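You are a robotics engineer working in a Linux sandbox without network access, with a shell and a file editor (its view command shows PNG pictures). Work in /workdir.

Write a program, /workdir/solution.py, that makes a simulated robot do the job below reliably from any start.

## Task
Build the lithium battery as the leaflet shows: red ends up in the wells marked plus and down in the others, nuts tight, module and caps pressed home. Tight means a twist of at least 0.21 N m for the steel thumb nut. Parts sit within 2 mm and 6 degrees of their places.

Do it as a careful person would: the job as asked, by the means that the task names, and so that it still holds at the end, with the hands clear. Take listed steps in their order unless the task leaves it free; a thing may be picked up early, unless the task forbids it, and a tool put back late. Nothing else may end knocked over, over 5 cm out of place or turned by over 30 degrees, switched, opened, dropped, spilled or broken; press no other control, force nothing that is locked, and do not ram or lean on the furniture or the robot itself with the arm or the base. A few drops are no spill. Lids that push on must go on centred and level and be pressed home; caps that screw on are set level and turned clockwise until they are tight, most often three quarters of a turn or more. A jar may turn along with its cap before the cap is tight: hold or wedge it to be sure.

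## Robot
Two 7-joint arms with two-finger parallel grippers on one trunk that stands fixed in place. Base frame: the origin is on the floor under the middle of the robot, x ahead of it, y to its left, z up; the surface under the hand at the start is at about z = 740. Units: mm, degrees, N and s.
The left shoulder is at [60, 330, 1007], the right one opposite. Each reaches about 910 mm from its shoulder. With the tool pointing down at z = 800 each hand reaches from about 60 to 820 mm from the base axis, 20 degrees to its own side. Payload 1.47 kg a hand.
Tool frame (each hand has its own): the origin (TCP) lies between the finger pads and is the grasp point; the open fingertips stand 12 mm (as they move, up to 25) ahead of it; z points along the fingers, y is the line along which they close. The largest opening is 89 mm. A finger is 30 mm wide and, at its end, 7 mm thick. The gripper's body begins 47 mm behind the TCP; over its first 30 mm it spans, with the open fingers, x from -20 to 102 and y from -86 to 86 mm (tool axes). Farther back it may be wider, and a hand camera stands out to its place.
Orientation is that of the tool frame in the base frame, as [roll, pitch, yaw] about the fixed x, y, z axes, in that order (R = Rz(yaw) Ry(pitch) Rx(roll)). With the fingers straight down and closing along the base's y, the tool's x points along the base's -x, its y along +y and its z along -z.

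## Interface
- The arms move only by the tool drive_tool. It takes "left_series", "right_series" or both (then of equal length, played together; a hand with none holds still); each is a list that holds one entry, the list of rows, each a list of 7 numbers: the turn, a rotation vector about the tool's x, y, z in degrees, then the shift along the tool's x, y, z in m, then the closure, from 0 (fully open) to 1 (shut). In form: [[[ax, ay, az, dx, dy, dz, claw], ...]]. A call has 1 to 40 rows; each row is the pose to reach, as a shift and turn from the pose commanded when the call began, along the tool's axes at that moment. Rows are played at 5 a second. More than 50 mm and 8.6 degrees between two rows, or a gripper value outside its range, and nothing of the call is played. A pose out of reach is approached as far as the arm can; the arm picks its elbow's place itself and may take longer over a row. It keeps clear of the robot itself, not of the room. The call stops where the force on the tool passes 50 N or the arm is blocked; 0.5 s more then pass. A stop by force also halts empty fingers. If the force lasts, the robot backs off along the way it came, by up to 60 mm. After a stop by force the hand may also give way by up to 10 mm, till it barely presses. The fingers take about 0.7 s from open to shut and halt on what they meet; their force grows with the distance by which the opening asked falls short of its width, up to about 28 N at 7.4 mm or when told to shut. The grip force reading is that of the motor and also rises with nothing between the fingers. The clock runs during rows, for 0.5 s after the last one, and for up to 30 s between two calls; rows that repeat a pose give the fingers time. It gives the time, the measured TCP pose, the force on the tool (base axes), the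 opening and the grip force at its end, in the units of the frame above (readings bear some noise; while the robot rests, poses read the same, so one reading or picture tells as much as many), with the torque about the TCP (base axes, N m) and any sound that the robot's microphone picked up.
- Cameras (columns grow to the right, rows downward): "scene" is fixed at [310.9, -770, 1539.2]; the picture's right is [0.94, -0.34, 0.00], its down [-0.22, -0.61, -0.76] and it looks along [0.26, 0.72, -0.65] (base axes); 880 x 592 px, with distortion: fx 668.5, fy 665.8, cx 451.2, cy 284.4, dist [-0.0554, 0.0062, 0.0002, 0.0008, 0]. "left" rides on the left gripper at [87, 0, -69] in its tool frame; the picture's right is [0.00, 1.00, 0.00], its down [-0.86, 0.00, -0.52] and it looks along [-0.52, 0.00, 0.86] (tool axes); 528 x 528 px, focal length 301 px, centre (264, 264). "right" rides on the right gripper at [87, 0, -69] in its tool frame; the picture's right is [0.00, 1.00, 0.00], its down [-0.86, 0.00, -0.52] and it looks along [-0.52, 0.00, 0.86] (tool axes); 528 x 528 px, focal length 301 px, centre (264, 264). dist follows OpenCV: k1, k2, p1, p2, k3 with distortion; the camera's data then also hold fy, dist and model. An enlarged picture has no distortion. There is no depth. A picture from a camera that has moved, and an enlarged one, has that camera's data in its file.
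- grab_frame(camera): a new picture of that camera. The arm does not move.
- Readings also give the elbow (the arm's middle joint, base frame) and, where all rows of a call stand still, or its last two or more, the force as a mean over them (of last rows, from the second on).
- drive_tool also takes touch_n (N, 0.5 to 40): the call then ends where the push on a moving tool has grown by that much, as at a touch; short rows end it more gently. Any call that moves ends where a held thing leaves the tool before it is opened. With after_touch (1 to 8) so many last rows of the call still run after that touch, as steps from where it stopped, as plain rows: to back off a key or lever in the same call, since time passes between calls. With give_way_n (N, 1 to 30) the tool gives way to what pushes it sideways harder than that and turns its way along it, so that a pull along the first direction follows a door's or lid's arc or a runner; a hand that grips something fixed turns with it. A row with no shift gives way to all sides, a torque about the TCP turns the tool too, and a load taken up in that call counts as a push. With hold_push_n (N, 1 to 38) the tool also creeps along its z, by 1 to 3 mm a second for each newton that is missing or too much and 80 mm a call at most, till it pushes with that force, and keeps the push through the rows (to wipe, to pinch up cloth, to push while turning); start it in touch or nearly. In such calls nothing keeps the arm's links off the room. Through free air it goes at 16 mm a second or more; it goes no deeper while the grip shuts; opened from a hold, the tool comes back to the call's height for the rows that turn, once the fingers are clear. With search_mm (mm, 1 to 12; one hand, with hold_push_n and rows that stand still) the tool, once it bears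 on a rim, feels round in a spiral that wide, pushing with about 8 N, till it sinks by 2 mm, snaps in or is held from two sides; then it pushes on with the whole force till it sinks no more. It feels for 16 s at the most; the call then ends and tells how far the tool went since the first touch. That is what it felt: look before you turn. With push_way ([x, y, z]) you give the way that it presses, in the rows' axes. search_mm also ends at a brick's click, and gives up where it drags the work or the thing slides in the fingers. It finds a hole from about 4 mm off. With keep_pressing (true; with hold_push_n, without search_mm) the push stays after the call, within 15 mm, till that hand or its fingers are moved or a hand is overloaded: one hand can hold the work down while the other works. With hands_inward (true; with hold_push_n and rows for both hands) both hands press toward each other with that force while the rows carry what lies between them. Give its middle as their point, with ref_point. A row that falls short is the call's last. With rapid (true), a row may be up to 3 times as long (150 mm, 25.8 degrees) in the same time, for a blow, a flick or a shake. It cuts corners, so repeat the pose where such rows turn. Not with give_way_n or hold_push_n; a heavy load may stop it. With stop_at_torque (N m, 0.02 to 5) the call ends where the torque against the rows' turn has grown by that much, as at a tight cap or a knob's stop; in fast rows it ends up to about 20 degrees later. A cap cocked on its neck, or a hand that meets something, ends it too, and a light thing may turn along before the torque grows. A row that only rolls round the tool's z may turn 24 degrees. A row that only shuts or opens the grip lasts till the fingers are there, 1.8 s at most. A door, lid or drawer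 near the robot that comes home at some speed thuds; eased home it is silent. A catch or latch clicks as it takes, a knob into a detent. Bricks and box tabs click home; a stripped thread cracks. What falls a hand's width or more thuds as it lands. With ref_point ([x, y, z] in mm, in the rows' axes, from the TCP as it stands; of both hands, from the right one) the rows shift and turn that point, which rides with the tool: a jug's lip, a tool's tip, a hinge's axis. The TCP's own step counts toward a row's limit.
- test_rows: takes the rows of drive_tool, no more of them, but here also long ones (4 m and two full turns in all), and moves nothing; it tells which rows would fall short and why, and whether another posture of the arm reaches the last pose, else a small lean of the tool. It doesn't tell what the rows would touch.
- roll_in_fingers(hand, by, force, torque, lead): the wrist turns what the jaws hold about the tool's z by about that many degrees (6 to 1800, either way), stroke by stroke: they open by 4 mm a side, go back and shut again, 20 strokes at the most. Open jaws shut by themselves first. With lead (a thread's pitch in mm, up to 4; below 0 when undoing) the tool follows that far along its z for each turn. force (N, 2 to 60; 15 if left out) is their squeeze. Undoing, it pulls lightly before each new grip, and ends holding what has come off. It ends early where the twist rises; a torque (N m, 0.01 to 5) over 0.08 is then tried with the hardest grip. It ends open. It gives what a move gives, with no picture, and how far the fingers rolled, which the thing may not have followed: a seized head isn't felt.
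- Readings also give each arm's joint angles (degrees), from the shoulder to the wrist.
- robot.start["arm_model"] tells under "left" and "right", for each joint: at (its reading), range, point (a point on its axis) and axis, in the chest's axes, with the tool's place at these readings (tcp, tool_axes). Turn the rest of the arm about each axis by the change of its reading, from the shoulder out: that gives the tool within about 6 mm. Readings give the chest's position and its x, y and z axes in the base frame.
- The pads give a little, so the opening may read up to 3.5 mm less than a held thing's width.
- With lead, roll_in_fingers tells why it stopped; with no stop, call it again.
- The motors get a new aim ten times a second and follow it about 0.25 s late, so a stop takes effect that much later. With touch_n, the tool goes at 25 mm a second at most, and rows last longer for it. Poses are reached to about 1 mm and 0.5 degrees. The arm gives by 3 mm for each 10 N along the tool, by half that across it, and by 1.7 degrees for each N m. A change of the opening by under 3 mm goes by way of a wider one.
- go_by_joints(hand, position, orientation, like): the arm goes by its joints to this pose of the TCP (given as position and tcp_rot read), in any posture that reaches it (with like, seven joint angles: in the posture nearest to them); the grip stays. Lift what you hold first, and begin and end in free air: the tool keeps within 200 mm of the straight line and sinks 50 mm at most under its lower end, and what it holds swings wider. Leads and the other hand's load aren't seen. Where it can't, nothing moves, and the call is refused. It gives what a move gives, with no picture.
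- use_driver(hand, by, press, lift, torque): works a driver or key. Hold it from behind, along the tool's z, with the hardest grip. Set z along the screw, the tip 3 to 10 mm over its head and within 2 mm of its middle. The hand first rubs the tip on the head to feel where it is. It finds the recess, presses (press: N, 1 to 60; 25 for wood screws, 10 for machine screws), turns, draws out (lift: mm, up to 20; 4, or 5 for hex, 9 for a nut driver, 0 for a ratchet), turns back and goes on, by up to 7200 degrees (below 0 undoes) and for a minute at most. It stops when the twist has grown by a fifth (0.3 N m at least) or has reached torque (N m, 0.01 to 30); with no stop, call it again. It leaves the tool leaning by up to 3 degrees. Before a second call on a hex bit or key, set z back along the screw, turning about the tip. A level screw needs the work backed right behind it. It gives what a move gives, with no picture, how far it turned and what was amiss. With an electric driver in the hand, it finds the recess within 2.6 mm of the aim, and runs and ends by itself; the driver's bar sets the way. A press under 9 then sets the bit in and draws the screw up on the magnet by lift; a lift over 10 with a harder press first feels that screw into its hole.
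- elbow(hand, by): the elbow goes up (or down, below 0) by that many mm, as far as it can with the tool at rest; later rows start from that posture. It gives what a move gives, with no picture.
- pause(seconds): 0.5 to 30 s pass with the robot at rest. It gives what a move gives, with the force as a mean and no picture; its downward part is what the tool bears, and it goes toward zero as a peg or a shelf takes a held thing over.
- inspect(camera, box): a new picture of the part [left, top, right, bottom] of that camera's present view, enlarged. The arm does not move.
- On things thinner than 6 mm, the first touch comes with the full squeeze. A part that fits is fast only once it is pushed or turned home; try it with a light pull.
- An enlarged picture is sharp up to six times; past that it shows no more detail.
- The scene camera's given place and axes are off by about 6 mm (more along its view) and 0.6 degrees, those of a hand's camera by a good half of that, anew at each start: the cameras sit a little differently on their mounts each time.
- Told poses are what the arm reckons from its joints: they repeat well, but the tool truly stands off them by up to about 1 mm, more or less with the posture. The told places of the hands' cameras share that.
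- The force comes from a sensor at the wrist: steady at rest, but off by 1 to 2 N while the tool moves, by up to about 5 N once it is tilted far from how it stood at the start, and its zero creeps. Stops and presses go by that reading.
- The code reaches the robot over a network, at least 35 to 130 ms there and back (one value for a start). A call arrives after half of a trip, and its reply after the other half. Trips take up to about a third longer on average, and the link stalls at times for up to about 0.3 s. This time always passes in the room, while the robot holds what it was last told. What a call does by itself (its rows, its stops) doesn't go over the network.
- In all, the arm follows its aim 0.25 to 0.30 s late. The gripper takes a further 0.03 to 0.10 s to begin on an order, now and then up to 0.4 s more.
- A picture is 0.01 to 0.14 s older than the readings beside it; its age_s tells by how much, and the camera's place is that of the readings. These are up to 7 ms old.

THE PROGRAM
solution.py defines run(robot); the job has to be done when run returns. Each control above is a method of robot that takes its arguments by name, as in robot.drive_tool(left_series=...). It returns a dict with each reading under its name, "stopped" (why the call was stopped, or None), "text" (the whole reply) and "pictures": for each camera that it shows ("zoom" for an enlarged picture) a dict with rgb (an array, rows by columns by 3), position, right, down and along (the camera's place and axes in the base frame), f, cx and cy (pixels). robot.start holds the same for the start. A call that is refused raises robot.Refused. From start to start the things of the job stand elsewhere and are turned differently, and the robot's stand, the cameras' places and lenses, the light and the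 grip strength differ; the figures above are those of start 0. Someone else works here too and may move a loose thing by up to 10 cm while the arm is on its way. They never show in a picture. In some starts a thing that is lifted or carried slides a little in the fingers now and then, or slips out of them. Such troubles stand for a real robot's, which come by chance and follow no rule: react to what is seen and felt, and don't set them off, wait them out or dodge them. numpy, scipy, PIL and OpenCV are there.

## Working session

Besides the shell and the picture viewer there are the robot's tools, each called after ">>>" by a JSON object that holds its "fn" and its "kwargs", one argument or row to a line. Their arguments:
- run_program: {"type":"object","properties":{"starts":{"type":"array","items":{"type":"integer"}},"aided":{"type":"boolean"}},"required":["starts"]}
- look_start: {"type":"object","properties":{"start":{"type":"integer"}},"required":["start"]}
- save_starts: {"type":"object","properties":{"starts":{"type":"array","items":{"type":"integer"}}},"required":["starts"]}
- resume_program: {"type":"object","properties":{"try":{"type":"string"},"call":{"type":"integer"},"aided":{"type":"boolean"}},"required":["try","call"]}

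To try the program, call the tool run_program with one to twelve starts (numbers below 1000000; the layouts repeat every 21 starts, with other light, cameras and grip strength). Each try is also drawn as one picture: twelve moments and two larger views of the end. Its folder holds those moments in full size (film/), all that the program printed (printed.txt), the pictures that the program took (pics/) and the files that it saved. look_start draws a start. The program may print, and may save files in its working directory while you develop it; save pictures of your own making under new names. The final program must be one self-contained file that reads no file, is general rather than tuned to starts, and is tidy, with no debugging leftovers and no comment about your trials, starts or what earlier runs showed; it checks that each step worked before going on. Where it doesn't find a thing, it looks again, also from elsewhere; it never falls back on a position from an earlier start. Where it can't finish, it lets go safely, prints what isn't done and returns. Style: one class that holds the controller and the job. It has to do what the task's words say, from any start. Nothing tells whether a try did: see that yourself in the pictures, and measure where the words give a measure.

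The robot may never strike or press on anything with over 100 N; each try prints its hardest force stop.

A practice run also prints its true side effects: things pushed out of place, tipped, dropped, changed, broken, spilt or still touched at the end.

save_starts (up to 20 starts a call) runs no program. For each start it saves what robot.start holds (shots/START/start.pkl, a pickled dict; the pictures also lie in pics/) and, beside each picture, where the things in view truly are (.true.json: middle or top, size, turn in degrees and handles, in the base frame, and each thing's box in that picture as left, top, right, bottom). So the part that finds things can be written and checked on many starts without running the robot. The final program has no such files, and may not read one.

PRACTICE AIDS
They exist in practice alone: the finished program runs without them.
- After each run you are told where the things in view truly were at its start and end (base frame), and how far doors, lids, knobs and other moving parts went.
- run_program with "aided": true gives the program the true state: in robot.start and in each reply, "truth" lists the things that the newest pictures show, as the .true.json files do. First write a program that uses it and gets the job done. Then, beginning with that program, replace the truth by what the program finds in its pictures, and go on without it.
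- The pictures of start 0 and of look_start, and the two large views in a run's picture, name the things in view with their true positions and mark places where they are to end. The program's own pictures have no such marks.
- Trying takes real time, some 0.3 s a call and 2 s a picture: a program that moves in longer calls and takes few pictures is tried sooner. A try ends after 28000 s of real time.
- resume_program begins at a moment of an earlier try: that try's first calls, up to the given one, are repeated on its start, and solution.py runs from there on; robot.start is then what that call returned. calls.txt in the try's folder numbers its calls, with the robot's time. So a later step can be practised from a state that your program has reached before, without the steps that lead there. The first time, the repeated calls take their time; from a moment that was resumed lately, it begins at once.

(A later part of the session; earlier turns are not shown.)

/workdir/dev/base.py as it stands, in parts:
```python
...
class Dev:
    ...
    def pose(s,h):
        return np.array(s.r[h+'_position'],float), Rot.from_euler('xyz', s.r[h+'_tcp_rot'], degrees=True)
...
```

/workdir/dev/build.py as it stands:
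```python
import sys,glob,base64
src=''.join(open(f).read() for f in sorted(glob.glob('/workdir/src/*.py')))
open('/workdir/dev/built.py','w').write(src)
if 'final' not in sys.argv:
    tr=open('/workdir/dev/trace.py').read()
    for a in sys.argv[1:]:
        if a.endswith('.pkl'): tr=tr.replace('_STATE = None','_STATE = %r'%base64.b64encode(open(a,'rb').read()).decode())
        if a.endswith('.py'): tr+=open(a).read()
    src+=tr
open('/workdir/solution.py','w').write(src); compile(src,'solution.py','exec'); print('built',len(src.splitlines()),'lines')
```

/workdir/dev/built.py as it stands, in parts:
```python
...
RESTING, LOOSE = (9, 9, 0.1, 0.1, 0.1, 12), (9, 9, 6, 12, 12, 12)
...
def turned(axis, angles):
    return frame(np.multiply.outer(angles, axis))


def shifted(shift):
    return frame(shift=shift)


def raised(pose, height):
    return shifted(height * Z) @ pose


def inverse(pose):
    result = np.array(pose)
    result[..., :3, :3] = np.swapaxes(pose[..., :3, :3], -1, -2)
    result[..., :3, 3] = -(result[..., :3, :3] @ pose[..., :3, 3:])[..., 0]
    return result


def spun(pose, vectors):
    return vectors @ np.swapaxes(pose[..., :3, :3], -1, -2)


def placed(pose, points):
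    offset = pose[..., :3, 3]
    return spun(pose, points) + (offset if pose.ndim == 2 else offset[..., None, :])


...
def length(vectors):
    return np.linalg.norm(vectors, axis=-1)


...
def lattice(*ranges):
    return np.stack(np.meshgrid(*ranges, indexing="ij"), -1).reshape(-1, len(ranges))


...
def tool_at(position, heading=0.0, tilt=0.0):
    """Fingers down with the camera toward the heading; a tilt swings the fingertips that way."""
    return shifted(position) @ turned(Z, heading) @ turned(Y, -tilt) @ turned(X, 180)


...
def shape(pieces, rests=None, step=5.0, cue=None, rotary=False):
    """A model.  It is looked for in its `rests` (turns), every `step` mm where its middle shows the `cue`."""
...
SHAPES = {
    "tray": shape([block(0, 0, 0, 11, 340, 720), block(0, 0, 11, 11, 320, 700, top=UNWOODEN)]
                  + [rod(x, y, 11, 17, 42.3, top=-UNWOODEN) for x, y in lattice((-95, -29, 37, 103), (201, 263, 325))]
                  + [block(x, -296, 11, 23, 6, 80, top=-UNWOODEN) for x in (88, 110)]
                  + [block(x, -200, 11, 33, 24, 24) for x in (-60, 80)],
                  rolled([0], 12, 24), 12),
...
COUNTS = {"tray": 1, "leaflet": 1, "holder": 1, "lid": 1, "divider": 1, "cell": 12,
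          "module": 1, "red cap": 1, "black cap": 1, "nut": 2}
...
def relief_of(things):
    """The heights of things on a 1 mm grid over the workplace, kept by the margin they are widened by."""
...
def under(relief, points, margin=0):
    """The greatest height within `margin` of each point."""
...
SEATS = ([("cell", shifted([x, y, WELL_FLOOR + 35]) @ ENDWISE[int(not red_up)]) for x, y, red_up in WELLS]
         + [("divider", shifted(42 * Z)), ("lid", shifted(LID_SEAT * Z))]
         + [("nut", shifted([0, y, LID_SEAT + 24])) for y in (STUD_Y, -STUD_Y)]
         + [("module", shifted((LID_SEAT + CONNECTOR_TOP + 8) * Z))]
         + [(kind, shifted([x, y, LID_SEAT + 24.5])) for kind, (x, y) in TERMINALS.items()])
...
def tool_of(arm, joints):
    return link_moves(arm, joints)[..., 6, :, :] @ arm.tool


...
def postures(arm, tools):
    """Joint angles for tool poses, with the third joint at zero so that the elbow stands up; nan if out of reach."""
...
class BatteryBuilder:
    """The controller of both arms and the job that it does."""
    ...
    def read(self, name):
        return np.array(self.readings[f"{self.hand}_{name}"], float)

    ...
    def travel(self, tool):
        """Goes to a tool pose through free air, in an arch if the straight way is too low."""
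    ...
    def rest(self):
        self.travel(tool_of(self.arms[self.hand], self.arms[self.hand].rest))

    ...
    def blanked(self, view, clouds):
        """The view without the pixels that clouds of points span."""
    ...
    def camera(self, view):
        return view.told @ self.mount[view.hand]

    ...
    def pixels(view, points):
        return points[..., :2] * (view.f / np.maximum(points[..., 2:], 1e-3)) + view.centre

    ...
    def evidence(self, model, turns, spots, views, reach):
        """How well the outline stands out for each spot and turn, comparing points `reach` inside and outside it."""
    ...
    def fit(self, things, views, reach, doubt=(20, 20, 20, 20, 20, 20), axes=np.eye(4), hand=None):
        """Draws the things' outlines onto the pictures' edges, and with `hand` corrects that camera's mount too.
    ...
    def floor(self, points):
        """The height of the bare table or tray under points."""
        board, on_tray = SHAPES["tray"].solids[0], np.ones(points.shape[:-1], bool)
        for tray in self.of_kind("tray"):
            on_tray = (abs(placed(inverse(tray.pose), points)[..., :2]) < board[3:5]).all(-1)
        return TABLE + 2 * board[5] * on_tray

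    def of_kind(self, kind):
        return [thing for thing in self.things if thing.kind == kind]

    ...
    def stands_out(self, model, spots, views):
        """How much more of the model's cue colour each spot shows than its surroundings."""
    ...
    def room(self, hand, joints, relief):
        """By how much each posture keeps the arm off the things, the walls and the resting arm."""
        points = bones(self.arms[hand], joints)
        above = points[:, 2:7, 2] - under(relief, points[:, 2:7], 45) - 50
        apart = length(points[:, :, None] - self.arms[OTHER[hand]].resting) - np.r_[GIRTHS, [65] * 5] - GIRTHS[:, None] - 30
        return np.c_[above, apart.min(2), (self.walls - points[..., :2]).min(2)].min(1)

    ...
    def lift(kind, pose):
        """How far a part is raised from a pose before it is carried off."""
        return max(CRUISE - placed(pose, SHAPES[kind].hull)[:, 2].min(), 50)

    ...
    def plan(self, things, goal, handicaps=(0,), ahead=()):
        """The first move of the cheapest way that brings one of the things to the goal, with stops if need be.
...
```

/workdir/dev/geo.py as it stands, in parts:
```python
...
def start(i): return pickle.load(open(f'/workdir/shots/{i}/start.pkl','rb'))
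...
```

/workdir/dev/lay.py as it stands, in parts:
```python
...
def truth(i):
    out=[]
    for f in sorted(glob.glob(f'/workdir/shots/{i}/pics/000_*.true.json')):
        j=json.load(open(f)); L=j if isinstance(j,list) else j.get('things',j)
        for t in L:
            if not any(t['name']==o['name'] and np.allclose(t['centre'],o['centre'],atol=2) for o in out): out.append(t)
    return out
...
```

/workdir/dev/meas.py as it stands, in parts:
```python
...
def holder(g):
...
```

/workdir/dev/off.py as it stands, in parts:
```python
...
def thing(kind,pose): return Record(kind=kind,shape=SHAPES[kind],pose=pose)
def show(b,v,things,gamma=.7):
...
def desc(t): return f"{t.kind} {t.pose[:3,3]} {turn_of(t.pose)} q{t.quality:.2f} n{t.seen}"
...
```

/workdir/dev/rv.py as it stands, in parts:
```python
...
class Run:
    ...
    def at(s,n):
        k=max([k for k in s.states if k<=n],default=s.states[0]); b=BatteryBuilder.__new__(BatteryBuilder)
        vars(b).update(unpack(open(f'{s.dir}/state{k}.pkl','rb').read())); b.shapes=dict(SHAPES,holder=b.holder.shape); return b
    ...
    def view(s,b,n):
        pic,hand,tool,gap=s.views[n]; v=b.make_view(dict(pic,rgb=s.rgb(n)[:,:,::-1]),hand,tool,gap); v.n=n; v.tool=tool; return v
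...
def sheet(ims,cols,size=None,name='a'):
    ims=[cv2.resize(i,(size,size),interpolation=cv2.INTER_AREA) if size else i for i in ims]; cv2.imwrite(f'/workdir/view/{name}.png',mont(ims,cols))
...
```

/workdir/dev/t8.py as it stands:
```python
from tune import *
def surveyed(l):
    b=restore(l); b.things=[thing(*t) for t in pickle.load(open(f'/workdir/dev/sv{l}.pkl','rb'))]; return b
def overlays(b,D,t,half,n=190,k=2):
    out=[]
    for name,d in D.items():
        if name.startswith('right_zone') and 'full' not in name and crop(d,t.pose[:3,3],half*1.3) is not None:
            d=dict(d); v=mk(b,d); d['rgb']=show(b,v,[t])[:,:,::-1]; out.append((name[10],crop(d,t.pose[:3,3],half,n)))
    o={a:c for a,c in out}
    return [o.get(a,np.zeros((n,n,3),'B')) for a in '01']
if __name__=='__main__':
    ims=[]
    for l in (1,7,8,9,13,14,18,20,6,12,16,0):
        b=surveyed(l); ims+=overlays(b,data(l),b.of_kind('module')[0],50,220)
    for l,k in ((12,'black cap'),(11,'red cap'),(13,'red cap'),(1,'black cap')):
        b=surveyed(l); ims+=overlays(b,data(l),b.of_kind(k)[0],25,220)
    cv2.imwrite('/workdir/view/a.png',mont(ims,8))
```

```bash
cd /workdir && cat > dev/u2.py <<'E'
from rv import *
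r=Run('021_12'); b=r.at(894); t=b.of_kind('black cap')[0]; print(t.pose.round(2))
ims=[]
for n in sorted(r.views)[-22:]:
    v=r.view(b,n); uv=b.pixels(v,placed(inverse(b.camera(v)),t.pose[:3,3]))
    if (uv>60).all() and (uv<468).all() and v.f>500:
        im=show(b,v,b.things); x,y=uv.astype(int); ims.append(im[y-60:y+60,x-60:x+60])
sheet(ims[:3],3,400)
E
python3 dev/u2.py; cat dev/t10.py
```

```text
[[   0.     -0.23   -0.97  614.26]
 [  -0.     -0.97    0.23 -410.28]
 [  -1.     -0.     -0.    749.66]
 [   0.      0.      0.      1.  ]]
from t8 import *
from model import ARM_MODEL
import os
FAST=os.environ.get('FAST')
def ready(l):
    b=surveyed(l); b.arms={h:arm_of(ARM_MODEL[h],shifted(1007.1*Z)) for h in HANDS}; b.failures=[]; b.working='left'
    b.walls=b.of_kind('tray')[0].pose[:2,3]+(430,575); return b
def sim(l,verbose=False):
    b=ready(l); H=b.of_kind('holder')[0]; out=[]; T0=time.time(); n=0
    seats=SEATS; pend=True
    for kind,seat in seats:
        goal=raised(H.pose@seat,6*(kind=='divider')); s=[]
        if kind=='cell':
            F=Record(kind='holder',pose=H.pose,shape=joined(SHAPES['holder'],SHAPES['lid'],shifted(71*Z)))
            for t in [t for t in b.things if t.kind in ('nut','module','red cap','black cap') and not hasattr(t,'ok')]:
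                fut=b.efforts(t.kind,t.pose,relief_of([F]+[u for u in b.things if u is not t and u.kind not in ('cell','lid','divider')]))[0].min()
                if fut<4: t.ok=1; continue
                try: m=b.plan([t],H.pose@dict(SEATS)[t.kind],ahead=[F]); t.pose=m.end; out.append(f'EARLY {t.kind} {fut:.1f} {m.cost:.1f}')
                except Trouble: out.append('later')
        for k in range(6):
            C=b.of_kind(kind); t0=time.time()
            if not C: m=Record(thing=None); break
            if kind=='cell' and FAST: m=Record(thing=C[0]); break
            try: m=b.plan(C,goal,[(20*((t.pose[2,2]*goal[2,2]<.9) if goal[2,2]<0 else t.pose[2,2]<-.9)+3*(abs(placed(inverse(H.pose),t.pose[:3,3])[:2])>(170,200)).any())*(kind=='cell') for t in C])
            except Trouble as e: s.append('NOWAY'); m=Record(thing=C[0]); break
            b.working=m.hand; n+=1; A,B=m.start@m.grip,m.end@m.grip
            hold=[c for w in PINCHES[kind] for g,c in zip(w.grips,w.costs) if g is m.grip or np.array_equal(g,m.grip)][0]
            s.append(f"{m.hand[0]}{angle_between(A[:3,2],-Z):.0f}/{angle_between(B[:3,2],-Z):.0f}"+(f"w{m.way.width:.0f}" if len(PINCHES[kind])>1 and m.way is not PINCHES[kind][0] else '')+(f"h{hold:.1f}" if hold>.7 else '')+(f"[{time.time()-t0:.0f}s]" if time.time()-t0>3 else ''))
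            if verbose: print(kind,s[-1],m.start[:3,3],m.end[:3,3],m.cost,postures(b.arms[m.hand],A),postures(b.arms[m.hand],B))
            if m.final: break
            m.thing.pose=m.end
        b.things=[t for t in b.things if t is not m.thing]; H.shape=joined(H.shape,SHAPES[kind],seat)
        if s not in (['l0/0'],['r0/0'],[]): out.append((kind[:3]+':')*(kind!='cell')+'>'.join(s))
    print(l,H.pose[:2,3].round(),n,'moves %.0fs'%(time.time()-T0),' '.join(out),flush=True)
if __name__=='__main__':
    for l in map(int,sys.argv[1:]): sim(l,len(sys.argv)==2)
```

View /workdir/view/a.png

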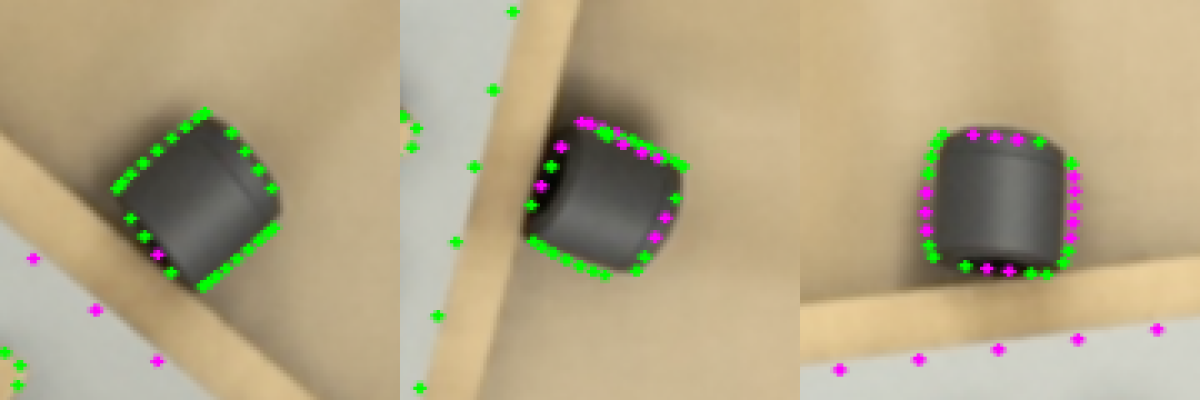

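```bash
cd /workdir && cat > dev/u3.py <<'E'
from rv import *
for name,n,kind in (('021_19',421,'cell'),('021_2',710,'nut')):
    r=Run(name); b=r.at(n); arm=b.arms[b.hand]; L=b.load; held=L.pose; t=L.thing; t.pose=L.origin; b.load=None
    seat=[s for k,s in SEATS if k==kind][9 if kind=='cell' else 1]
    m=b.plan([t],b.holder.pose@seat); A=b.aimed[b.hand]; B=raised(m.end@inverse(held),b.lift(kind,m.end))
    ja,jb=postures(arm,A),postures(arm,B); print(name,m.end[:3,3].round(),ja.round(),jb.round())
    P=tool_of(arm,np.linspace(ja,jb,30))[:,:3,3]; d=B[:3,3]-A[:3,3]; u=d/length(d)
    print(' off line',length(np.cross(P-A[:3,3],u)).max().round(),'sink',(min(A[2,3],B[2,3])-P[:,2].min()).round())
r=Run('021_0'); b=r.at(319); b.hand='left'; arm=b.arms['left']; t=[t for t in b.things if length(t.pose[:2,3]-(443,-343))<9][0]
seat=[s for k,s in SEATS if k=='cell'][9]; m=b.plan([t],b.holder.pose@seat); B=raised(m.start@m.grip,b.lift('cell',m.start)); jb=postures(arm,B); print(arm.rest.round(),jb.round())
path=np.linspace(arm.rest,jb,12); rel=relief_of(b.things); print(b.room('left',path,rel).round(), tool_of(arm,path)[:,:3,3].round().tolist())
E
python3 dev/u3.py; grep PLAN runs/021_start0/trace.txt | tail -12 | head -8| cut -c1-150
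```

```text
021_19 [699. 412. 756.] [-3. 60.  0. 39. 30. 78. 91.] [-7. 37.  0. 73.  0. 70. -7.]
 off line 11.0 sink 4.0
021_2 [ 587. -478.  753.] [ -34.   62.    0.   46.   49.  108. -124.] [ -3.  16.   0. 110. -36.  58. -73.]
 off line 52.0 sink 50.0
[ -7. -33.   0. 113.   0. 100.  -7.] [ 76.  57.   0.  57. -66.  66. 105.]
[113. 100.  97. 107. 130. 163. 205. 125.  40. -14. -20.   6.] [[340.0, 363.0, 1170.0], [389.0, 352.0, 1168.0], [440.0, 328.0, 1162.0], [489.0, 289.0, 1152.0], [532.0, 236.0, 1139.0], [566.0, 169.0, 1121.0], [587.0, 90.0, 1099.0], [592.0, 4.0, 1071.0], [578.0, -88.0, 1040.0], [545.0, -180.0, 1003.0], [491.0, -266.0, 961.0], [418.0, -343.0, 915.0]]
PLAN cell left final=False cost13.9 [537. 373. 756.]->[664. 413. 775.] lean 30/60 w32 grip[-17.7  -0.   27.5] 13.0s
PLAN cell left final=False cost13.2 [538. 374. 756.]->[664. 413. 775.] lean 30/60 w32 grip[-17.7  -0.   27.5] 13.0s
PLAN cell left final=True cost3.8 [664. 413. 774.]->[553.  22. 795.] lean 0/0 w32 grip[-10.   -0.   33.5] 2.0s
PLAN cell left final=True cost3.8 [481. 286. 786.]->[552. -18. 795.] lean 0/0 w32 grip[-10.   -0.   33.5] 1.7s
PLAN cell left final=False cost20.0 [741. 247. 756.]->[ 441. -338.  767.] lean 0/30 w70 grip[-0.  -0.  12.4] 12.3s
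PLAN cell left final=False cost19.9 [740. 248. 756.]->[ 441. -338.  767.] lean 0/30 w70 grip[-0.  -0.  12.4] 12.4s
PLAN cell left final=True cost10.0 [ 442. -339.  766.]->[552. -58. 795.] lean 60/30 w32 grip[ 0.2 -0.  29. ] 1.1s
PLAN cell left final=True cost10.7 [ 443. -343.  767.]->[552. -58. 795.] lean 60/30 w32 grip[ 0.2 -0.  29. ] 1.1s
```

```bash
cd /workdir && cat > dev/u3.py <<'E'
from rv import *
for name,n,kind in (('021_19',421,'cell'),('021_2',710,'nut')):
    r=Run(name); b=r.at(n); arm=b.arms[b.hand]; L=b.load; held=L.pose; t=L.thing; t.pose=L.origin; b.load=None
    seat=[s for k,s in SEATS if k==kind][9 if kind=='cell' else 1]
    m=b.plan([t],b.holder.pose@seat); A=b.aimed[b.hand]; B=raised(m.end@inverse(held),b.lift(kind,m.end)); b.load=L
    ja=postures(arm,A); b.readings={b.hand+'_joint angles':ja,b.hand+'_finger_gap':L.way.width}
    def go(j,tool=None):
        T=tool_of(arm,j); print('  go',j.round(1),T[:3,3].round(),Rotation.from_matrix(T[:3,:3]).as_euler('xyz',degrees=True).round())
    b.go=go; print(name); go(ja); b.travel(B)
E
python3 dev/u3.py; sed -n '/#421 /,$p' runs/021_start19/trace.txt | grep -B3 "refused: it found no way there; nothing moved ::" | cut -c1-150; grep PLAN runs/021_start19/trace.txt | tail -5 | cut -c1-150
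```

```text
021_19
  go [-2.5 60.4  0.  39.1 30.5 78.2 91. ] [786. 248. 912.] [180.  30.  99.]
  go [-7.3 37.5  0.  72.9  0.  69.6 -7.3] [699. 412. 914.] [-180.   -0.    0.]
021_2
  go [ -34.1   61.6    0.    45.7   49.1  108.4 -123.6] [ 647. -492.  913.] [180. -60.  90.]
  go [ -3.5  16.1   0.  109.7 -36.1  58.  -72.9] [ 587. -461.  912.] [-180.   30.   90.]
  #421 go_by_joints TROUBLE go_by_joints was refused: it found no way there; nothing moved :: 
--
  #470 t658 l drive9 [785.9 248.5 767. ] g82.0 F[-0.9  0.4 -0.2] Mz0.06 {'touch_n': 4}  
  #471 t660 l drive1 [785.8 248.5 767.1] g70.3 F[-1.1  0.6 -0.1] Mz0.06   
  #472 t662 l drive4 [785.9 248.9 912.3] g70.3 F[-0.9  0.6 -1. ] Mz0.05   
  #473 go_by_joints TROUBLE go_by_joints was refused: it found no way there; nothing moved :: 
--
  #522 t731 l drive9 [785.5 248.2 767.6] g82.0 F[-0.8  0.7  0.4] Mz0.05 {'touch_n': 4}  
  #523 t733 l drive1 [785.3 248.2 767.4] g70.3 F[-1.   0.5  0.3] Mz0.05   
  #524 t735 l drive4 [785.1 248.8 911.8] g70.3 F[-1.   1.  -1.8] Mz0.05   
  #525 go_by_joints TROUBLE go_by_joints was refused: it found no way there; nothing moved :: 
--
  #574 t823 l drive9 [785.1 252.1 766.7] g82.0 F[-0.8  0.8  0.4] Mz0.04 {'touch_n': 4}  
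  #575 t825 l drive1 [785.1 252.2 767. ] g70.3 F[-0.7  0.9  0.3] Mz0.03   
  #576 t827 l drive4 [785.  252.4 912.2] g70.3 F[-0.7  0.9 -0.6] Mz0.03   
  #577 go_by_joints TROUBLE go_by_joints was refused: it found no way there; nothing moved :: 
PLAN cell left final=False cost15.8 [787. 243. 756.]->[698. 412. 756.] lean 30/0 w70 grip[-0.  -0.  12.4] 9.1s
PLAN cell left final=False cost16.6 [787. 242. 756.]->[698. 412. 756.] lean 30/0 w70 grip[-0.  -0.  12.4] 9.0s
PLAN cell left final=False cost15.8 [787. 242. 756.]->[698. 412. 756.] lean 30/0 w70 grip[-0.  -0.  12.4] 8.2s
PLAN cell left final=False cost16.5 [786. 246. 757.]->[698. 412. 756.] lean 30/0 w70 grip[-0.  -0.  12.4] 8.6s
PLAN cell left final=False cost15.8 [786. 246. 756.]->[698. 412. 756.] lean 30/0 w70 grip[-0.  -0.  12.4] 9.1s
```

```bash
cd /workdir && cat > dev/y2.py <<'E'

def run(robot):
    b = BatteryBuilder(robot); b.hand = "right"; b.go(b.arms['right'].rest); b.hand = 'left'
    b.go(b.read("joint angles") + (20, 0, 0, 0, 0, 0, 30)); b.go(postures(b.arms["left"], tool_at((520, 200, 1100)))); b.go(b.arms['left'].rest)
    A, B = np.array([-2.5, 60.4, 0, 39.1, 30.5, 78.2, 91.]), np.array([-7.3, 37.5, 0, 72.9, 0, 69.6, -7.3])
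    def t(name, j, tool=None):
        try: b.go(j, tool); print(name, 'ok', b.read('joint angles').round())
        except Trouble as e: print(name, e)
    t('A', A); t('B', B); t('A', A); t('mid', (A + B) / 2); t('B', B); t('A', A); t('Bexact', B, tool_at((699, 412, 914), 180) @ turned(Z, 180))
    t('A', A); t('Bexact180', B, tool_at((699, 412, 914), 0))
E
python3 dev/build.py dev/y2.py
```

```text
built 1545 lines
```

>>> {"fn": "run_program", "kwargs": {
  "starts": [19]
}}

```text
start 19: the program ran to its end; ended at 34 s after 13 calls; force stops 0; side effects: none; picture: runs/022_start19/film.png
truly, at the start (base frame, mm): lithium cell middle [642.0, 370.0, 775.0], turned -14.0 degrees; lithium cell middle [499.0, 379.0, 775.0], turned -85.0 degrees; lithium cell middle [465.0, 162.0, 786.0], turned 25.0 degrees; lithium cell middle [531.0, 286.0, 786.0], turned -166.0 degrees; lithium cell middle [760.0, 35.0, 775.0], turned -53.0 degrees; lithium cell middle [531.0, 162.0, 786.0], turned 51.0 degrees; lithium cell middle [797.0, 247.0, 756.0], turned 91.0 degrees; lithium cell middle [597.0, 224.0, 786.0], turned 44.0 degrees; lithium cell middle [597.0, 162.0, 786.0], turned -51.0 degrees; lithium cell middle [421.0, 278.0, 786.0], turned 78.0 degrees; lithium cell middle [663.0, 224.0, 786.0], turned -3.0 degrees; lithium cell middle [752.0, -44.0, 775.0], turned 148.0 degrees; cell divider middle [570.0, -239.0, 784.0], turned 0.0 degrees; contact lid middle [475.0, -39.0, 765.0], turned -90.0 degrees; steel thumb nut middle [700.0, -352.0, 762.0], turned -45.0 degrees; steel thumb nut middle [613.0, -426.0, 751.0], turned 104.0 degrees
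truly, at the end (base frame, mm): lithium cell middle [642.0, 370.0, 775.0], turned -14.0 degrees; lithium cell middle [499.0, 379.0, 775.0], turned -85.0 degrees; lithium cell middle [465.0, 162.0, 786.0], turned 25.0 degrees; lithium cell middle [531.0, 286.0, 786.0], turned -166.0 degrees; lithium cell middle [760.0, 35.0, 775.0], turned -53.0 degrees; lithium cell middle [531.0, 162.0, 786.0], turned 51.0 degrees; lithium cell middle [797.0, 247.0, 756.0], turned 91.0 degrees; lithium cell middle [597.0, 224.0, 786.0], turned 44.0 degrees; lithium cell middle [597.0, 162.0, 786.0], turned -51.0 degrees; lithium cell middle [421.0, 278.0, 786.0], turned 78.0 degrees; lithium cell middle [663.0, 224.0, 786.0], turned -3.0 degrees; lithium cell middle [752.0, -44.0, 775.0], turned 148.0 degrees; cell divider middle [570.0, -239.0, 784.0], turned 0.0 degrees; contact lid middle [475.0, -39.0, 765.0], turned -90.0 degrees; steel thumb nut middle [700.0, -352.0, 762.0], turned -45.0 degrees; steel thumb nut middle [613.0, -426.0, 751.0], turned 104.0 degrees
A ok [-3. 62.  0. 37. 30. 79. 92.]
B ok [-8. 38.  1. 73. -1. 70. -7.]
A ok [-2. 60. -0. 41. 31. 77. 91.]
mid ok [-4. 49. -1. 57. 16. 74. 41.]
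B ok [-8. 37.  1. 73. -0. 70. -7.]
A ok [-2. 61. -0. 39. 31. 78. 91.]
Bexact ok [-8. 37.  0. 73. -0. 70. -7.]
A ok [-2. 61. -1. 38. 31. 79. 91.]
Bexact180 ok [-7. 38. -0. 73.  0. 70. -8.]
```

```bash
cd /workdir && grep -v "pause" runs/021_start12/trace.txt | grep -B12 -A22 "!! RECOVER the nut is not" | grep -v go_by | cut -c1-200; echo; grep -v "pause" runs/021_start19/trace.txt | grep -B12 -A22 "!! RECOVER the nut is not" | grep -v go_by | cut -c1-200; grep -m1 "search nut" runs/021_start12/trace.txt runs/021_start19/trace.txt | cut -c1-220
```

```text
    follow nut True q0.93 n212 d[ 0.  -0.  -2.7] r[-0.   0.1 -0. ] at [585.6  98.1 846.4] v[464, 465, 468]
GAUGE [585.63  98.14 846.4 ] gap 0.81
== bring nut call 469 t730 done 28
PLAN nut left final=False cost16.4 [488. 219. 764.]->[694. 397. 753.] lean 0/0 w27.2 grip[ 5.  -0.  18.8] 34.2s
    search nut v[473, 476] 0.7s: [488.2 228.2 763.6] [ 51.3  50.1 -80.5] q0.46 n125
PLAN nut left final=False cost8.9 [488. 228. 764.]->[ 441. -144.  762.] lean 35/30 w27.2 grip[ 5.8 -0.  25.8] 5.2s
  #477 t780 l drive1 [509.9 182.4 909.7] g36.8 F[-0.3  0.7  0.6] Mz-0.01   
    follow nut False q0.45 n106 d[0. 0. 0.] r[0. 0. 0.] at [488.2 228.2 763.6] v[480, 481]
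!! RECOVER the nut is not where it was
== recover call 481 t783 done 28
    follow nut False q0.46 n293 d[0. 0. 0.] r[0. 0. 0.] at [488.2 228.2 763.6] v[484, 485, 486]
    follow holder True q0.95 n2176 d[-1.6  0.5 -0.1] r[-0.1  0.  -0.3] at [585.2 -38.4 750.9] v[484, 485, 486]
    search nut v[484, 485, 486] 15.1s: [ 652.2 -304.9  762. ] [-0.  0.  0.] q0.94 n106
survey {}
PLAN nut right final=True cost0.0 [ 652. -305.  762.]->[ 586. -175.  846.] lean 0/0 w27.2 grip[ 0.  -0.  20.8] 0.7s
    search nut v[513, 516] 0.7s: [ 651.8 -305.   762. ] [-0.   0.   5.2] q0.91 n112
PLAN nut right final=True cost0.0 [ 652. -305.  762.]->[ 586. -175.  846.] lean 0/0 w27.2 grip[ 0.  -0.  20.8] 0.7s
  #517 t841 r drive1 [ 683.8 -333.5  906.4] g36.8 F[ 0.2 -0.5 -0.9] Mz-0.03   
    follow nut True q0.94 n106 d[0.4 0.3 0. ] r[-0.  0.  0.] at [ 652.2 -304.7  762. ] v[520, 521]
  #522 t847 r drive3 [ 652.4 -304.5  807.2] g36.8 F[ 0.5 -0.3 -1.1] Mz-0.03   
  #523 t850 r drive7 [ 652.5 -304.6  782.6] g36.8 F[ 0.2 -1.  -1. ] Mz-0.01 {'touch_n': 4}  
  #524 t851 r drive1 [ 652.3 -304.8  782.4] g27.6 F[ 0.6 -1.  -0.6] Mz-0.01   
  #525 t853 r drive4 [ 652.3 -305.2  916.6] g27.6 F[ 0.1 -0.9 -0.9] Mz-0.02   

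    follow holder True q0.85 n310 d[ 0.1 -0.2  0. ] r[-0.   0.1 -0. ] at [635.7 -38.6 751. ] v[98, 99]
  #100 t149 r drive9 [669.1  20.9 835.2] g31.9 F[ 0.2  0.1 -1.1] Mz0.00 {'touch_n': 4} STOP 
  #101 t152 r drive12 [669.   20.7 820.2] g31.9 F[-1.1 -0.9  3. ] Mz0.02 {'touch_n': 8}  
  #102 t154 r drive1 [668.8  20.6 818.9] g42.0 F[0.1 0.1 0.3] Mz0.01   
  #103 t155 r drive3 [668.5  20.5 908.8] g42.0 F[0.4 0.5 0.3] Mz0.00   
    follow holder True q0.89 n450 d[-0.  -0.3  0. ] r[-0.   0.1  0. ] at [635.6 -38.9 751. ] v[105, 106]
    follow cell True q0.78 n138 d[-0.7 -0.3  0. ] r[-0.9  1.4 -0. ] at [668.   20.8 795. ] v[105, 106]
== bring cell call 106 t156 done 5
PLAN cell right final=True cost1.4 [760.  36. 775.]->[669. -19. 795.] lean 23/22 w32 grip[-8.1 -0.  30.9] 3.4s
    follow cell True q0.94 n104 d[-0.  -0.3 -0. ] r[ 0. -0.  0.] at [760.2  35.4 775. ] v[109, 110]
    follow nut False q0.21 n22 d[0. 0. 0.] r[0. 0. 0.] at [728.4 -50.1 764.5] v[109, 110]
!! RECOVER the nut is not where it was
== recover call 110 t163 done 5
    follow cell True q0.87 n367 d[ 0.2  0.7 -0. ] r[-0. -0. -0.] at [760.4  36.  775. ] v[113, 114, 115]
    follow nut False q0.41 n402 d[0. 0. 0.] r[0. 0. 0.] at [728.4 -50.1 764.5] v[113, 114, 115]
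    follow holder True q0.91 n3554 d[-0.5  0.4  0. ] r[-0.1  0.1 -0. ] at [635.1 -38.6 751. ] v[113, 114, 115]
    search nut v[113, 114, 115] 15.0s: [542.3 221.4 764.5] [-113.9   24.4  113.9] q0.56 n357
survey {}
PLAN cell left final=True cost0.9 [760.  36. 775.]->[668. -18. 795.] lean 15/15 w32 grip[-5.5 -0.  32.4] 3.7s
  #140 t204 l drive1 [ 570.8  156.1 1177.2] g42.0 F[ 0.3 -0.1  0.1] Mz0.03   
    follow cell True q0.85 n138 d[-1.5  0.4 -0. ] r[-0. -0. -0.] at [758.9  36.4 775. ] v[143, 144]
  #145 t210 l drive3 [756.3  36.6 847.6] g42.0 F[-0.2  0.3 -0.3] Mz-0.01   
  #146 t212 l drive9 [756.2  37.2 808.2] g42.0 F[-0.1  0.2 -0.2] Mz-0.01 {'touch_n': 4}  
  #147 t215 l drive1 [756.3  37.2 808.6] g31.6 F[-0.7  0.6  1.5] Mz-0.01   
  #148 t217 l drive4 [756.5  37.7 951.8] g31.6 F[-0.2  0.2 -1.8] Mz0.00   
    follow cell True q0.81 n97 d[ 0.1 -0.1 -0.1] r[-0.3  0.1  0. ] at [668.8 -18.7 918.7] v[151, 152]
    follow holder True q0.91 n660 d[-0.2  0.1  0. ] r[-0.   0.   0.4] at [634.9 -38.4 751. ] v[151, 152]
runs/021_start12/trace.txt:    search nut v[34, 35, 36] 29.8s: [ 500.3 -363.4  762. ] [ -0.    0.  -15.7] q0.91 n283; [487.2 216.5 764.5] [-95.2  47.9  95.2] q0.56 n372
runs/021_start19/trace.txt:    search nut v[34, 35, 36] 35.7s: [ 613.2 -425.9  751. ] [-0.   0.  10.5] q0.91 n246; [729.5 -52.8 764.5] [-0.3 90.   0.3] q0.54 n444
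```

```bash
cd /workdir && cat > dev/u4.py <<'E'
from rv import *
ims=[]
for name,p in (('021_12',(651,-305,762)),('021_19',(700,-352,762))):
    r=Run(name); b=r.at(0); views=[r.view(b,n) for n in sorted(r.views) if 33<=n<=60]
    b.things=[t for t in b.things if t.kind!='nut']; t=thing('nut',shifted(p)); b.fit([t],views,3,RESTING); print(desc(t),len(views))
    known=[placed(t.pose,c) for t in b.things for c in t.shape.corners[13*(t.kind=='tray'):]]; un=[b.blanked(v,known) for v in views]
    m=SHAPES['nut']; spots=np.array([[*t.pose[:2,3],751.]])+lattice((-2,0,2),(-2,0,2),[0]); turns=m.rests.copy(); turns[:,2,3]=-spun(turns,m.hull)[...,2].min(1)
    print('cue',b.stands_out(m,spots+12*Z,un).round(2),'ev',b.evidence(m,turns,spots,un,2.8).max(1).round(2))
    k=0
    for v,u in zip(views,un):
        uv=b.pixels(v,placed(inverse(b.camera(v)),t.pose[:3,3]))
        if (uv>0).all() and (uv<528).all() and k<5:
            im=np.pad(show(b,u,[]),((50,50),(50,50),(0,0))); x,y=uv.astype(int)+50; ims.append(im[y-50:y+50,x-50:x+50]); k+=1
    ims+=[0*ims[0]]*(5-k)
sheet(ims,5,240)
E
python3 dev/u4.py
```

```text
nut [ 652.62 -304.8   762.  ] [ 0. -0.  0.] q0.86 n313 20
cue [12.37 13.03 12.59 12.11 13.51 12.33 10.73 12.95 12.3 ] ev [0.41 0.42 0.41 0.44 0.46 0.47 0.43 0.46 0.45]
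nut [ 700.47 -351.64  762.  ] [-0. -0.  0.] q0.79 n212 20
cue [7.13 8.87 6.98 8.84 9.16 9.12 7.18 8.85 7.97] ev [0.38 0.39 0.37 0.4  0.42 0.4  0.38 0.41 0.41]
```

View /workdir/view/a.png

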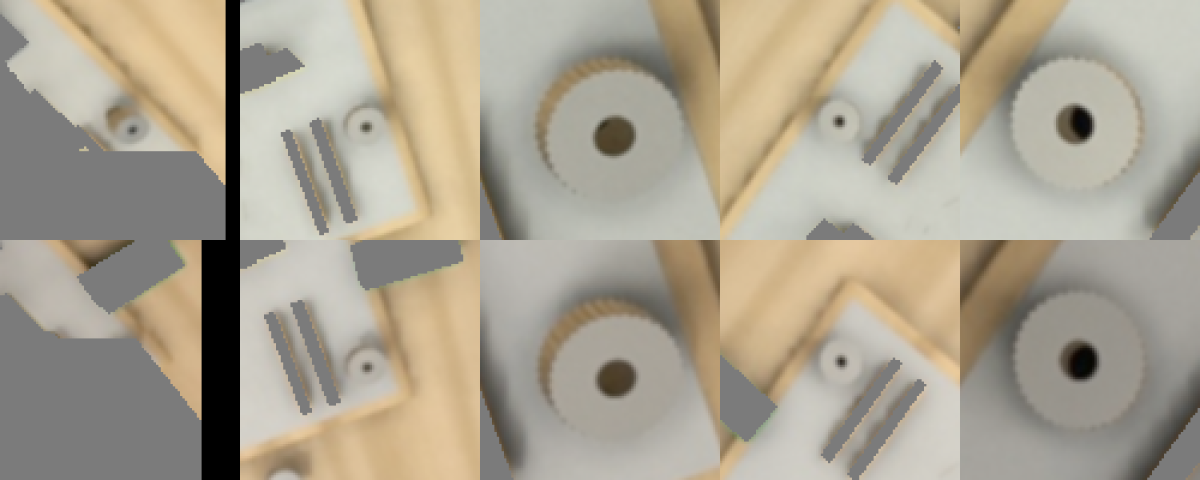

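```bash
cd /workdir && cat dev/t5.py dev/t8.py dev/both.sh; cat dev/ds.py | head -50
```

```text
from tune import *
def nice(t):
    P=t.pose; return f"{t.kind[:3]}({P[0,3]:.0f},{P[1,3]:.0f},{P[2,3]-740:.0f}) t{angle_between(P[:3,2],Z):.0f} q{t.quality:.1f}"
def survey(l):
    b=restore(l); D=data(l); T=b.of_kind('tray')[0]; out=[]
    VL=[mk(b,D[n]) for n in D if n.startswith('left_zone')]
    VR=[mk(b,D[n]) for n in D if n.startswith('right_zone') and n!='right_zone1_full']
    tm=[]
    for kind,V,c,r,n in (('divider',VR,(10,-200),110,1),('cell',VL+VR,(20,200),(290,330),12),('module',VR,(20,-200),(290,330),1),('red cap',VR,(20,-200),(290,330),1),('black cap',VR,(20,-200),(290,330),1),('nut',VR,(20,-200),(290,330),2)):
        t0=time.time(); F=b.search(kind,V,placed(T.pose,np.r_[c,0.])[:2],r,n); tm.append(time.time()-t0)
        tr=[t for t in truth(l) if kind in t['name'].split()[-1]]
        if kind=='cell':
            bad=[]
            for t in tr:
                e=[length(f.pose[:3,3]-t['centre'])+abs(angle_between(f.pose[:3,2],Z)-t['tilt'])/5 for f in F]
                if min(e)>4: bad.append((t['tilt'],round(float(min(e)),1)))
            out.append(f"cells {len(F)} minq {min(f.quality for f in F):.2f} {bad or ''}")
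        else:
            for f in F: out.append(f'd{f.quality:.1f}' if kind=='divider' else nice(f)+(' e%.1f/%.0f'%min((length(f.pose[:3,3]-t['centre']),t['tilt']) for t in tr) if tr else ''))
            if len(F)<n: out.append('MISSING '+kind)
    print(l,np.array(tm).round(0),' | '.join(out),flush=True)
    pickle.dump([(t.kind,t.pose) for t in b.things],open(f'/workdir/dev/sv{l}.pkl','wb'))
    return b,D
if __name__=='__main__':
    for l in map(int,sys.argv[1:]): survey(l)
from tune import *
def surveyed(l):
    b=restore(l); b.things=[thing(*t) for t in pickle.load(open(f'/workdir/dev/sv{l}.pkl','rb'))]; return b
def overlays(b,D,t,half,n=190,k=2):
    out=[]
    for name,d in D.items():
        if name.startswith('right_zone') and 'full' not in name and crop(d,t.pose[:3,3],half*1.3) is not None:
            d=dict(d); v=mk(b,d); d['rgb']=show(b,v,[t])[:,:,::-1]; out.append((name[10],crop(d,t.pose[:3,3],half,n)))
    o={a:c for a,c in out}
    return [o.get(a,np.zeros((n,n,3),'B')) for a in '01']
if __name__=='__main__':
    ims=[]
    for l in (1,7,8,9,13,14,18,20,6,12,16,0):
        b=surveyed(l); ims+=overlays(b,data(l),b.of_kind('module')[0],50,220)
    for l,k in ((12,'black cap'),(11,'red cap'),(13,'red cap'),(1,'black cap')):
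        b=surveyed(l); ims+=overlays(b,data(l),b.of_kind(k)[0],25,220)
    cv2.imwrite('/workdir/view/a.png',mont(ims,8))
#!/bin/bash
export OMP_NUM_THREADS=1 OPENBLAS_NUM_THREADS=1
python3 $1 0 1 2 3 4 5 6 7 8 9 10 > /tmp/a.txt 2>&1 &  sleep 1.5; python3 $1 11 12 13 14 15 16 17 18 19 20 > /tmp/b.txt 2>&1; wait; cat /tmp/a.txt /tmp/b.txt
import sys; sys.path.insert(0,'/workdir/dev')
from geo import *; from mont import mont; from lay import truth
import glob,functools
np.set_printoptions(suppress=True,precision=2,linewidth=200)
def data(l):
    r=glob.glob(f'/workdir/runs/01[01]_start{105+l}')[0].split('/')[-1]
    return {d['name']:d for d in load(r)}
def crop(d,P,half,n=130):
    P=np.array(P,float); u=proj(d,P); r=d['f']*half/((P-d['position'])@d['along'])
    if min(u)<r*.6 or max(u)>528-r*.6: return None
    M=np.array([[n/2/r,0,n/2-u[0]*n/2/r],[0,n/2/r,n/2-u[1]*n/2/r]])
    return cv2.warpAffine(d['rgb'][:,:,::-1],M,(n,n),flags=cv2.INTER_CUBIC)
```

```bash
cd /workdir && cat > dev/u5.py <<'E'
from rv import *
for s in map(int,sys.argv[1:]):
    r=Run(f'021_{s}'); b=r.at(0); ns=[n for n in sorted(r.views) if 33<=n<=60]; views=[r.view(b,n) for n in ns]; allt=list(b.things); out=[]
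    for kind in ('cell','module','red cap','black cap','nut'):
        order=list(COUNTS); b.things=[t for t in allt if order.index(t.kind)<order.index(kind)]; m=SHAPES[kind]
        P=[t.pose[:3,3] for t in allt if t.kind==kind] if kind!='nut' else [np.array(t['centre']) for t in truth(s) if 'nut' in t['name']]
        mid=b.holder.pose[:2,3]-(55,0); spots=lattice(*[c+np.arange(-q,q+1,m.step) for c,q in zip(mid,(270,500))],[0.]); spots[:,2]=b.floor(spots)
        turns=m.rests.copy(); turns[:,2,3]=-spun(turns,m.hull)[...,2].min(1)
        known=[placed(t.pose,c) for t in b.things for c in t.shape.corners[13*(t.kind=='tray'):]]; un=[b.blanked(v,known) for v in views]
        spots=spots[under(relief_of(b.things),spots)<spots[:,2]+12.5]; t0=time.time(); c=b.stands_out(m,spots+turns[:,2,3].mean()*Z,un); dt=time.time()-t0
        v=[c[length(spots[:,:2]-p[:2])<m.step*.9].min() for p in P]
        out.append(f"{kind} {min(v):.1f} rank{(c>=min(v)).sum()}/{(c>.3).sum()} {dt:.1f}s")
    print(s,' | '.join(out),flush=True)
E
python3 dev/u5.py 0 1 2 4 5 6 > /tmp/a.txt & sleep 2; python3 dev/u5.py 9 10 12 13 16 19 > /tmp/b.txt; wait; cat /tmp/a.txt /tmp/b.txt
```

```text
0 cell 1.8 rank664/3703 0.1s | module 2.4 rank77/3250 0.1s | red cap 3.7 rank8/1380 0.2s | black cap 5.3 rank246/9868 0.2s | nut 4.0 rank1094/19526 0.2s
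1 cell 2.0 rank556/3572 0.1s | module 3.4 rank33/3111 0.1s | red cap 2.8 rank23/1380 0.2s | black cap 4.9 rank263/9696 0.2s | nut 5.7 rank202/19844 0.2s
2 cell 1.7 rank739/3718 0.1s | module 3.2 rank41/3344 0.1s | red cap 3.1 rank14/1406 0.2s | black cap 3.9 rank662/10098 0.2s | nut 1.5 rank5802/19523 0.2s
4 cell 1.6 rank789/3623 0.1s | module 0.0 rank19252/3096 0.1s | red cap 2.9 rank26/1634 0.2s | black cap 5.3 rank177/9957 0.2s | nut 2.2 rank3236/19839 0.2s
5 cell 1.7 rank680/3498 0.1s | module 3.5 rank52/3133 0.1s | red cap 3.1 rank10/1411 0.2s | black cap 5.1 rank201/9749 0.2s | nut 3.2 rank1655/19642 0.2s
6 cell 1.7 rank664/3543 0.1s | module 2.3 rank98/2983 0.1s | red cap 2.5 rank6/1223 0.2s | black cap 3.7 rank909/9436 0.2s | nut 2.4 rank3031/19123 0.2s
9 cell 2.0 rank448/3712 0.1s | module 2.4 rank62/3170 0.1s | red cap 2.9 rank15/1325 0.2s | black cap 3.7 rank827/9804 0.2s | nut 2.7 rank2206/19232 0.2s
10 cell 0.6 rank2790/3575 0.1s | module 3.0 rank47/3033 0.1s | red cap 2.9 rank10/1453 0.2s | black cap 3.9 rank597/9824 0.2s | nut 3.5 rank1379/19454 0.2s
12 cell 1.7 rank545/3710 0.1s | module 1.1 rank158/3189 0.1s | red cap 3.0 rank13/1393 0.2s | black cap 3.6 rank932/9548 0.2s | nut 9.3 rank15/19402 0.2s
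13 cell 1.7 rank644/3442 0.1s | module 3.0 rank24/2812 0.1s | red cap 2.8 rank7/1469 0.2s | black cap 4.6 rank496/10079 0.2s | nut 2.9 rank2067/19960 0.2s
16 cell 1.8 rank600/3907 0.1s | module 1.8 rank117/3286 0.1s | red cap 2.7 rank20/1944 0.2s | black cap 4.3 rank787/10789 0.2s | nut 3.6 rank2225/20802 0.2s
19 cell 1.9 rank670/3639 0.1s | module 3.1 rank62/3169 0.1s | red cap 2.5 rank22/1396 0.2s | black cap 5.8 rank141/9816 0.2s | nut 7.7 rank19/19660 0.2s
```

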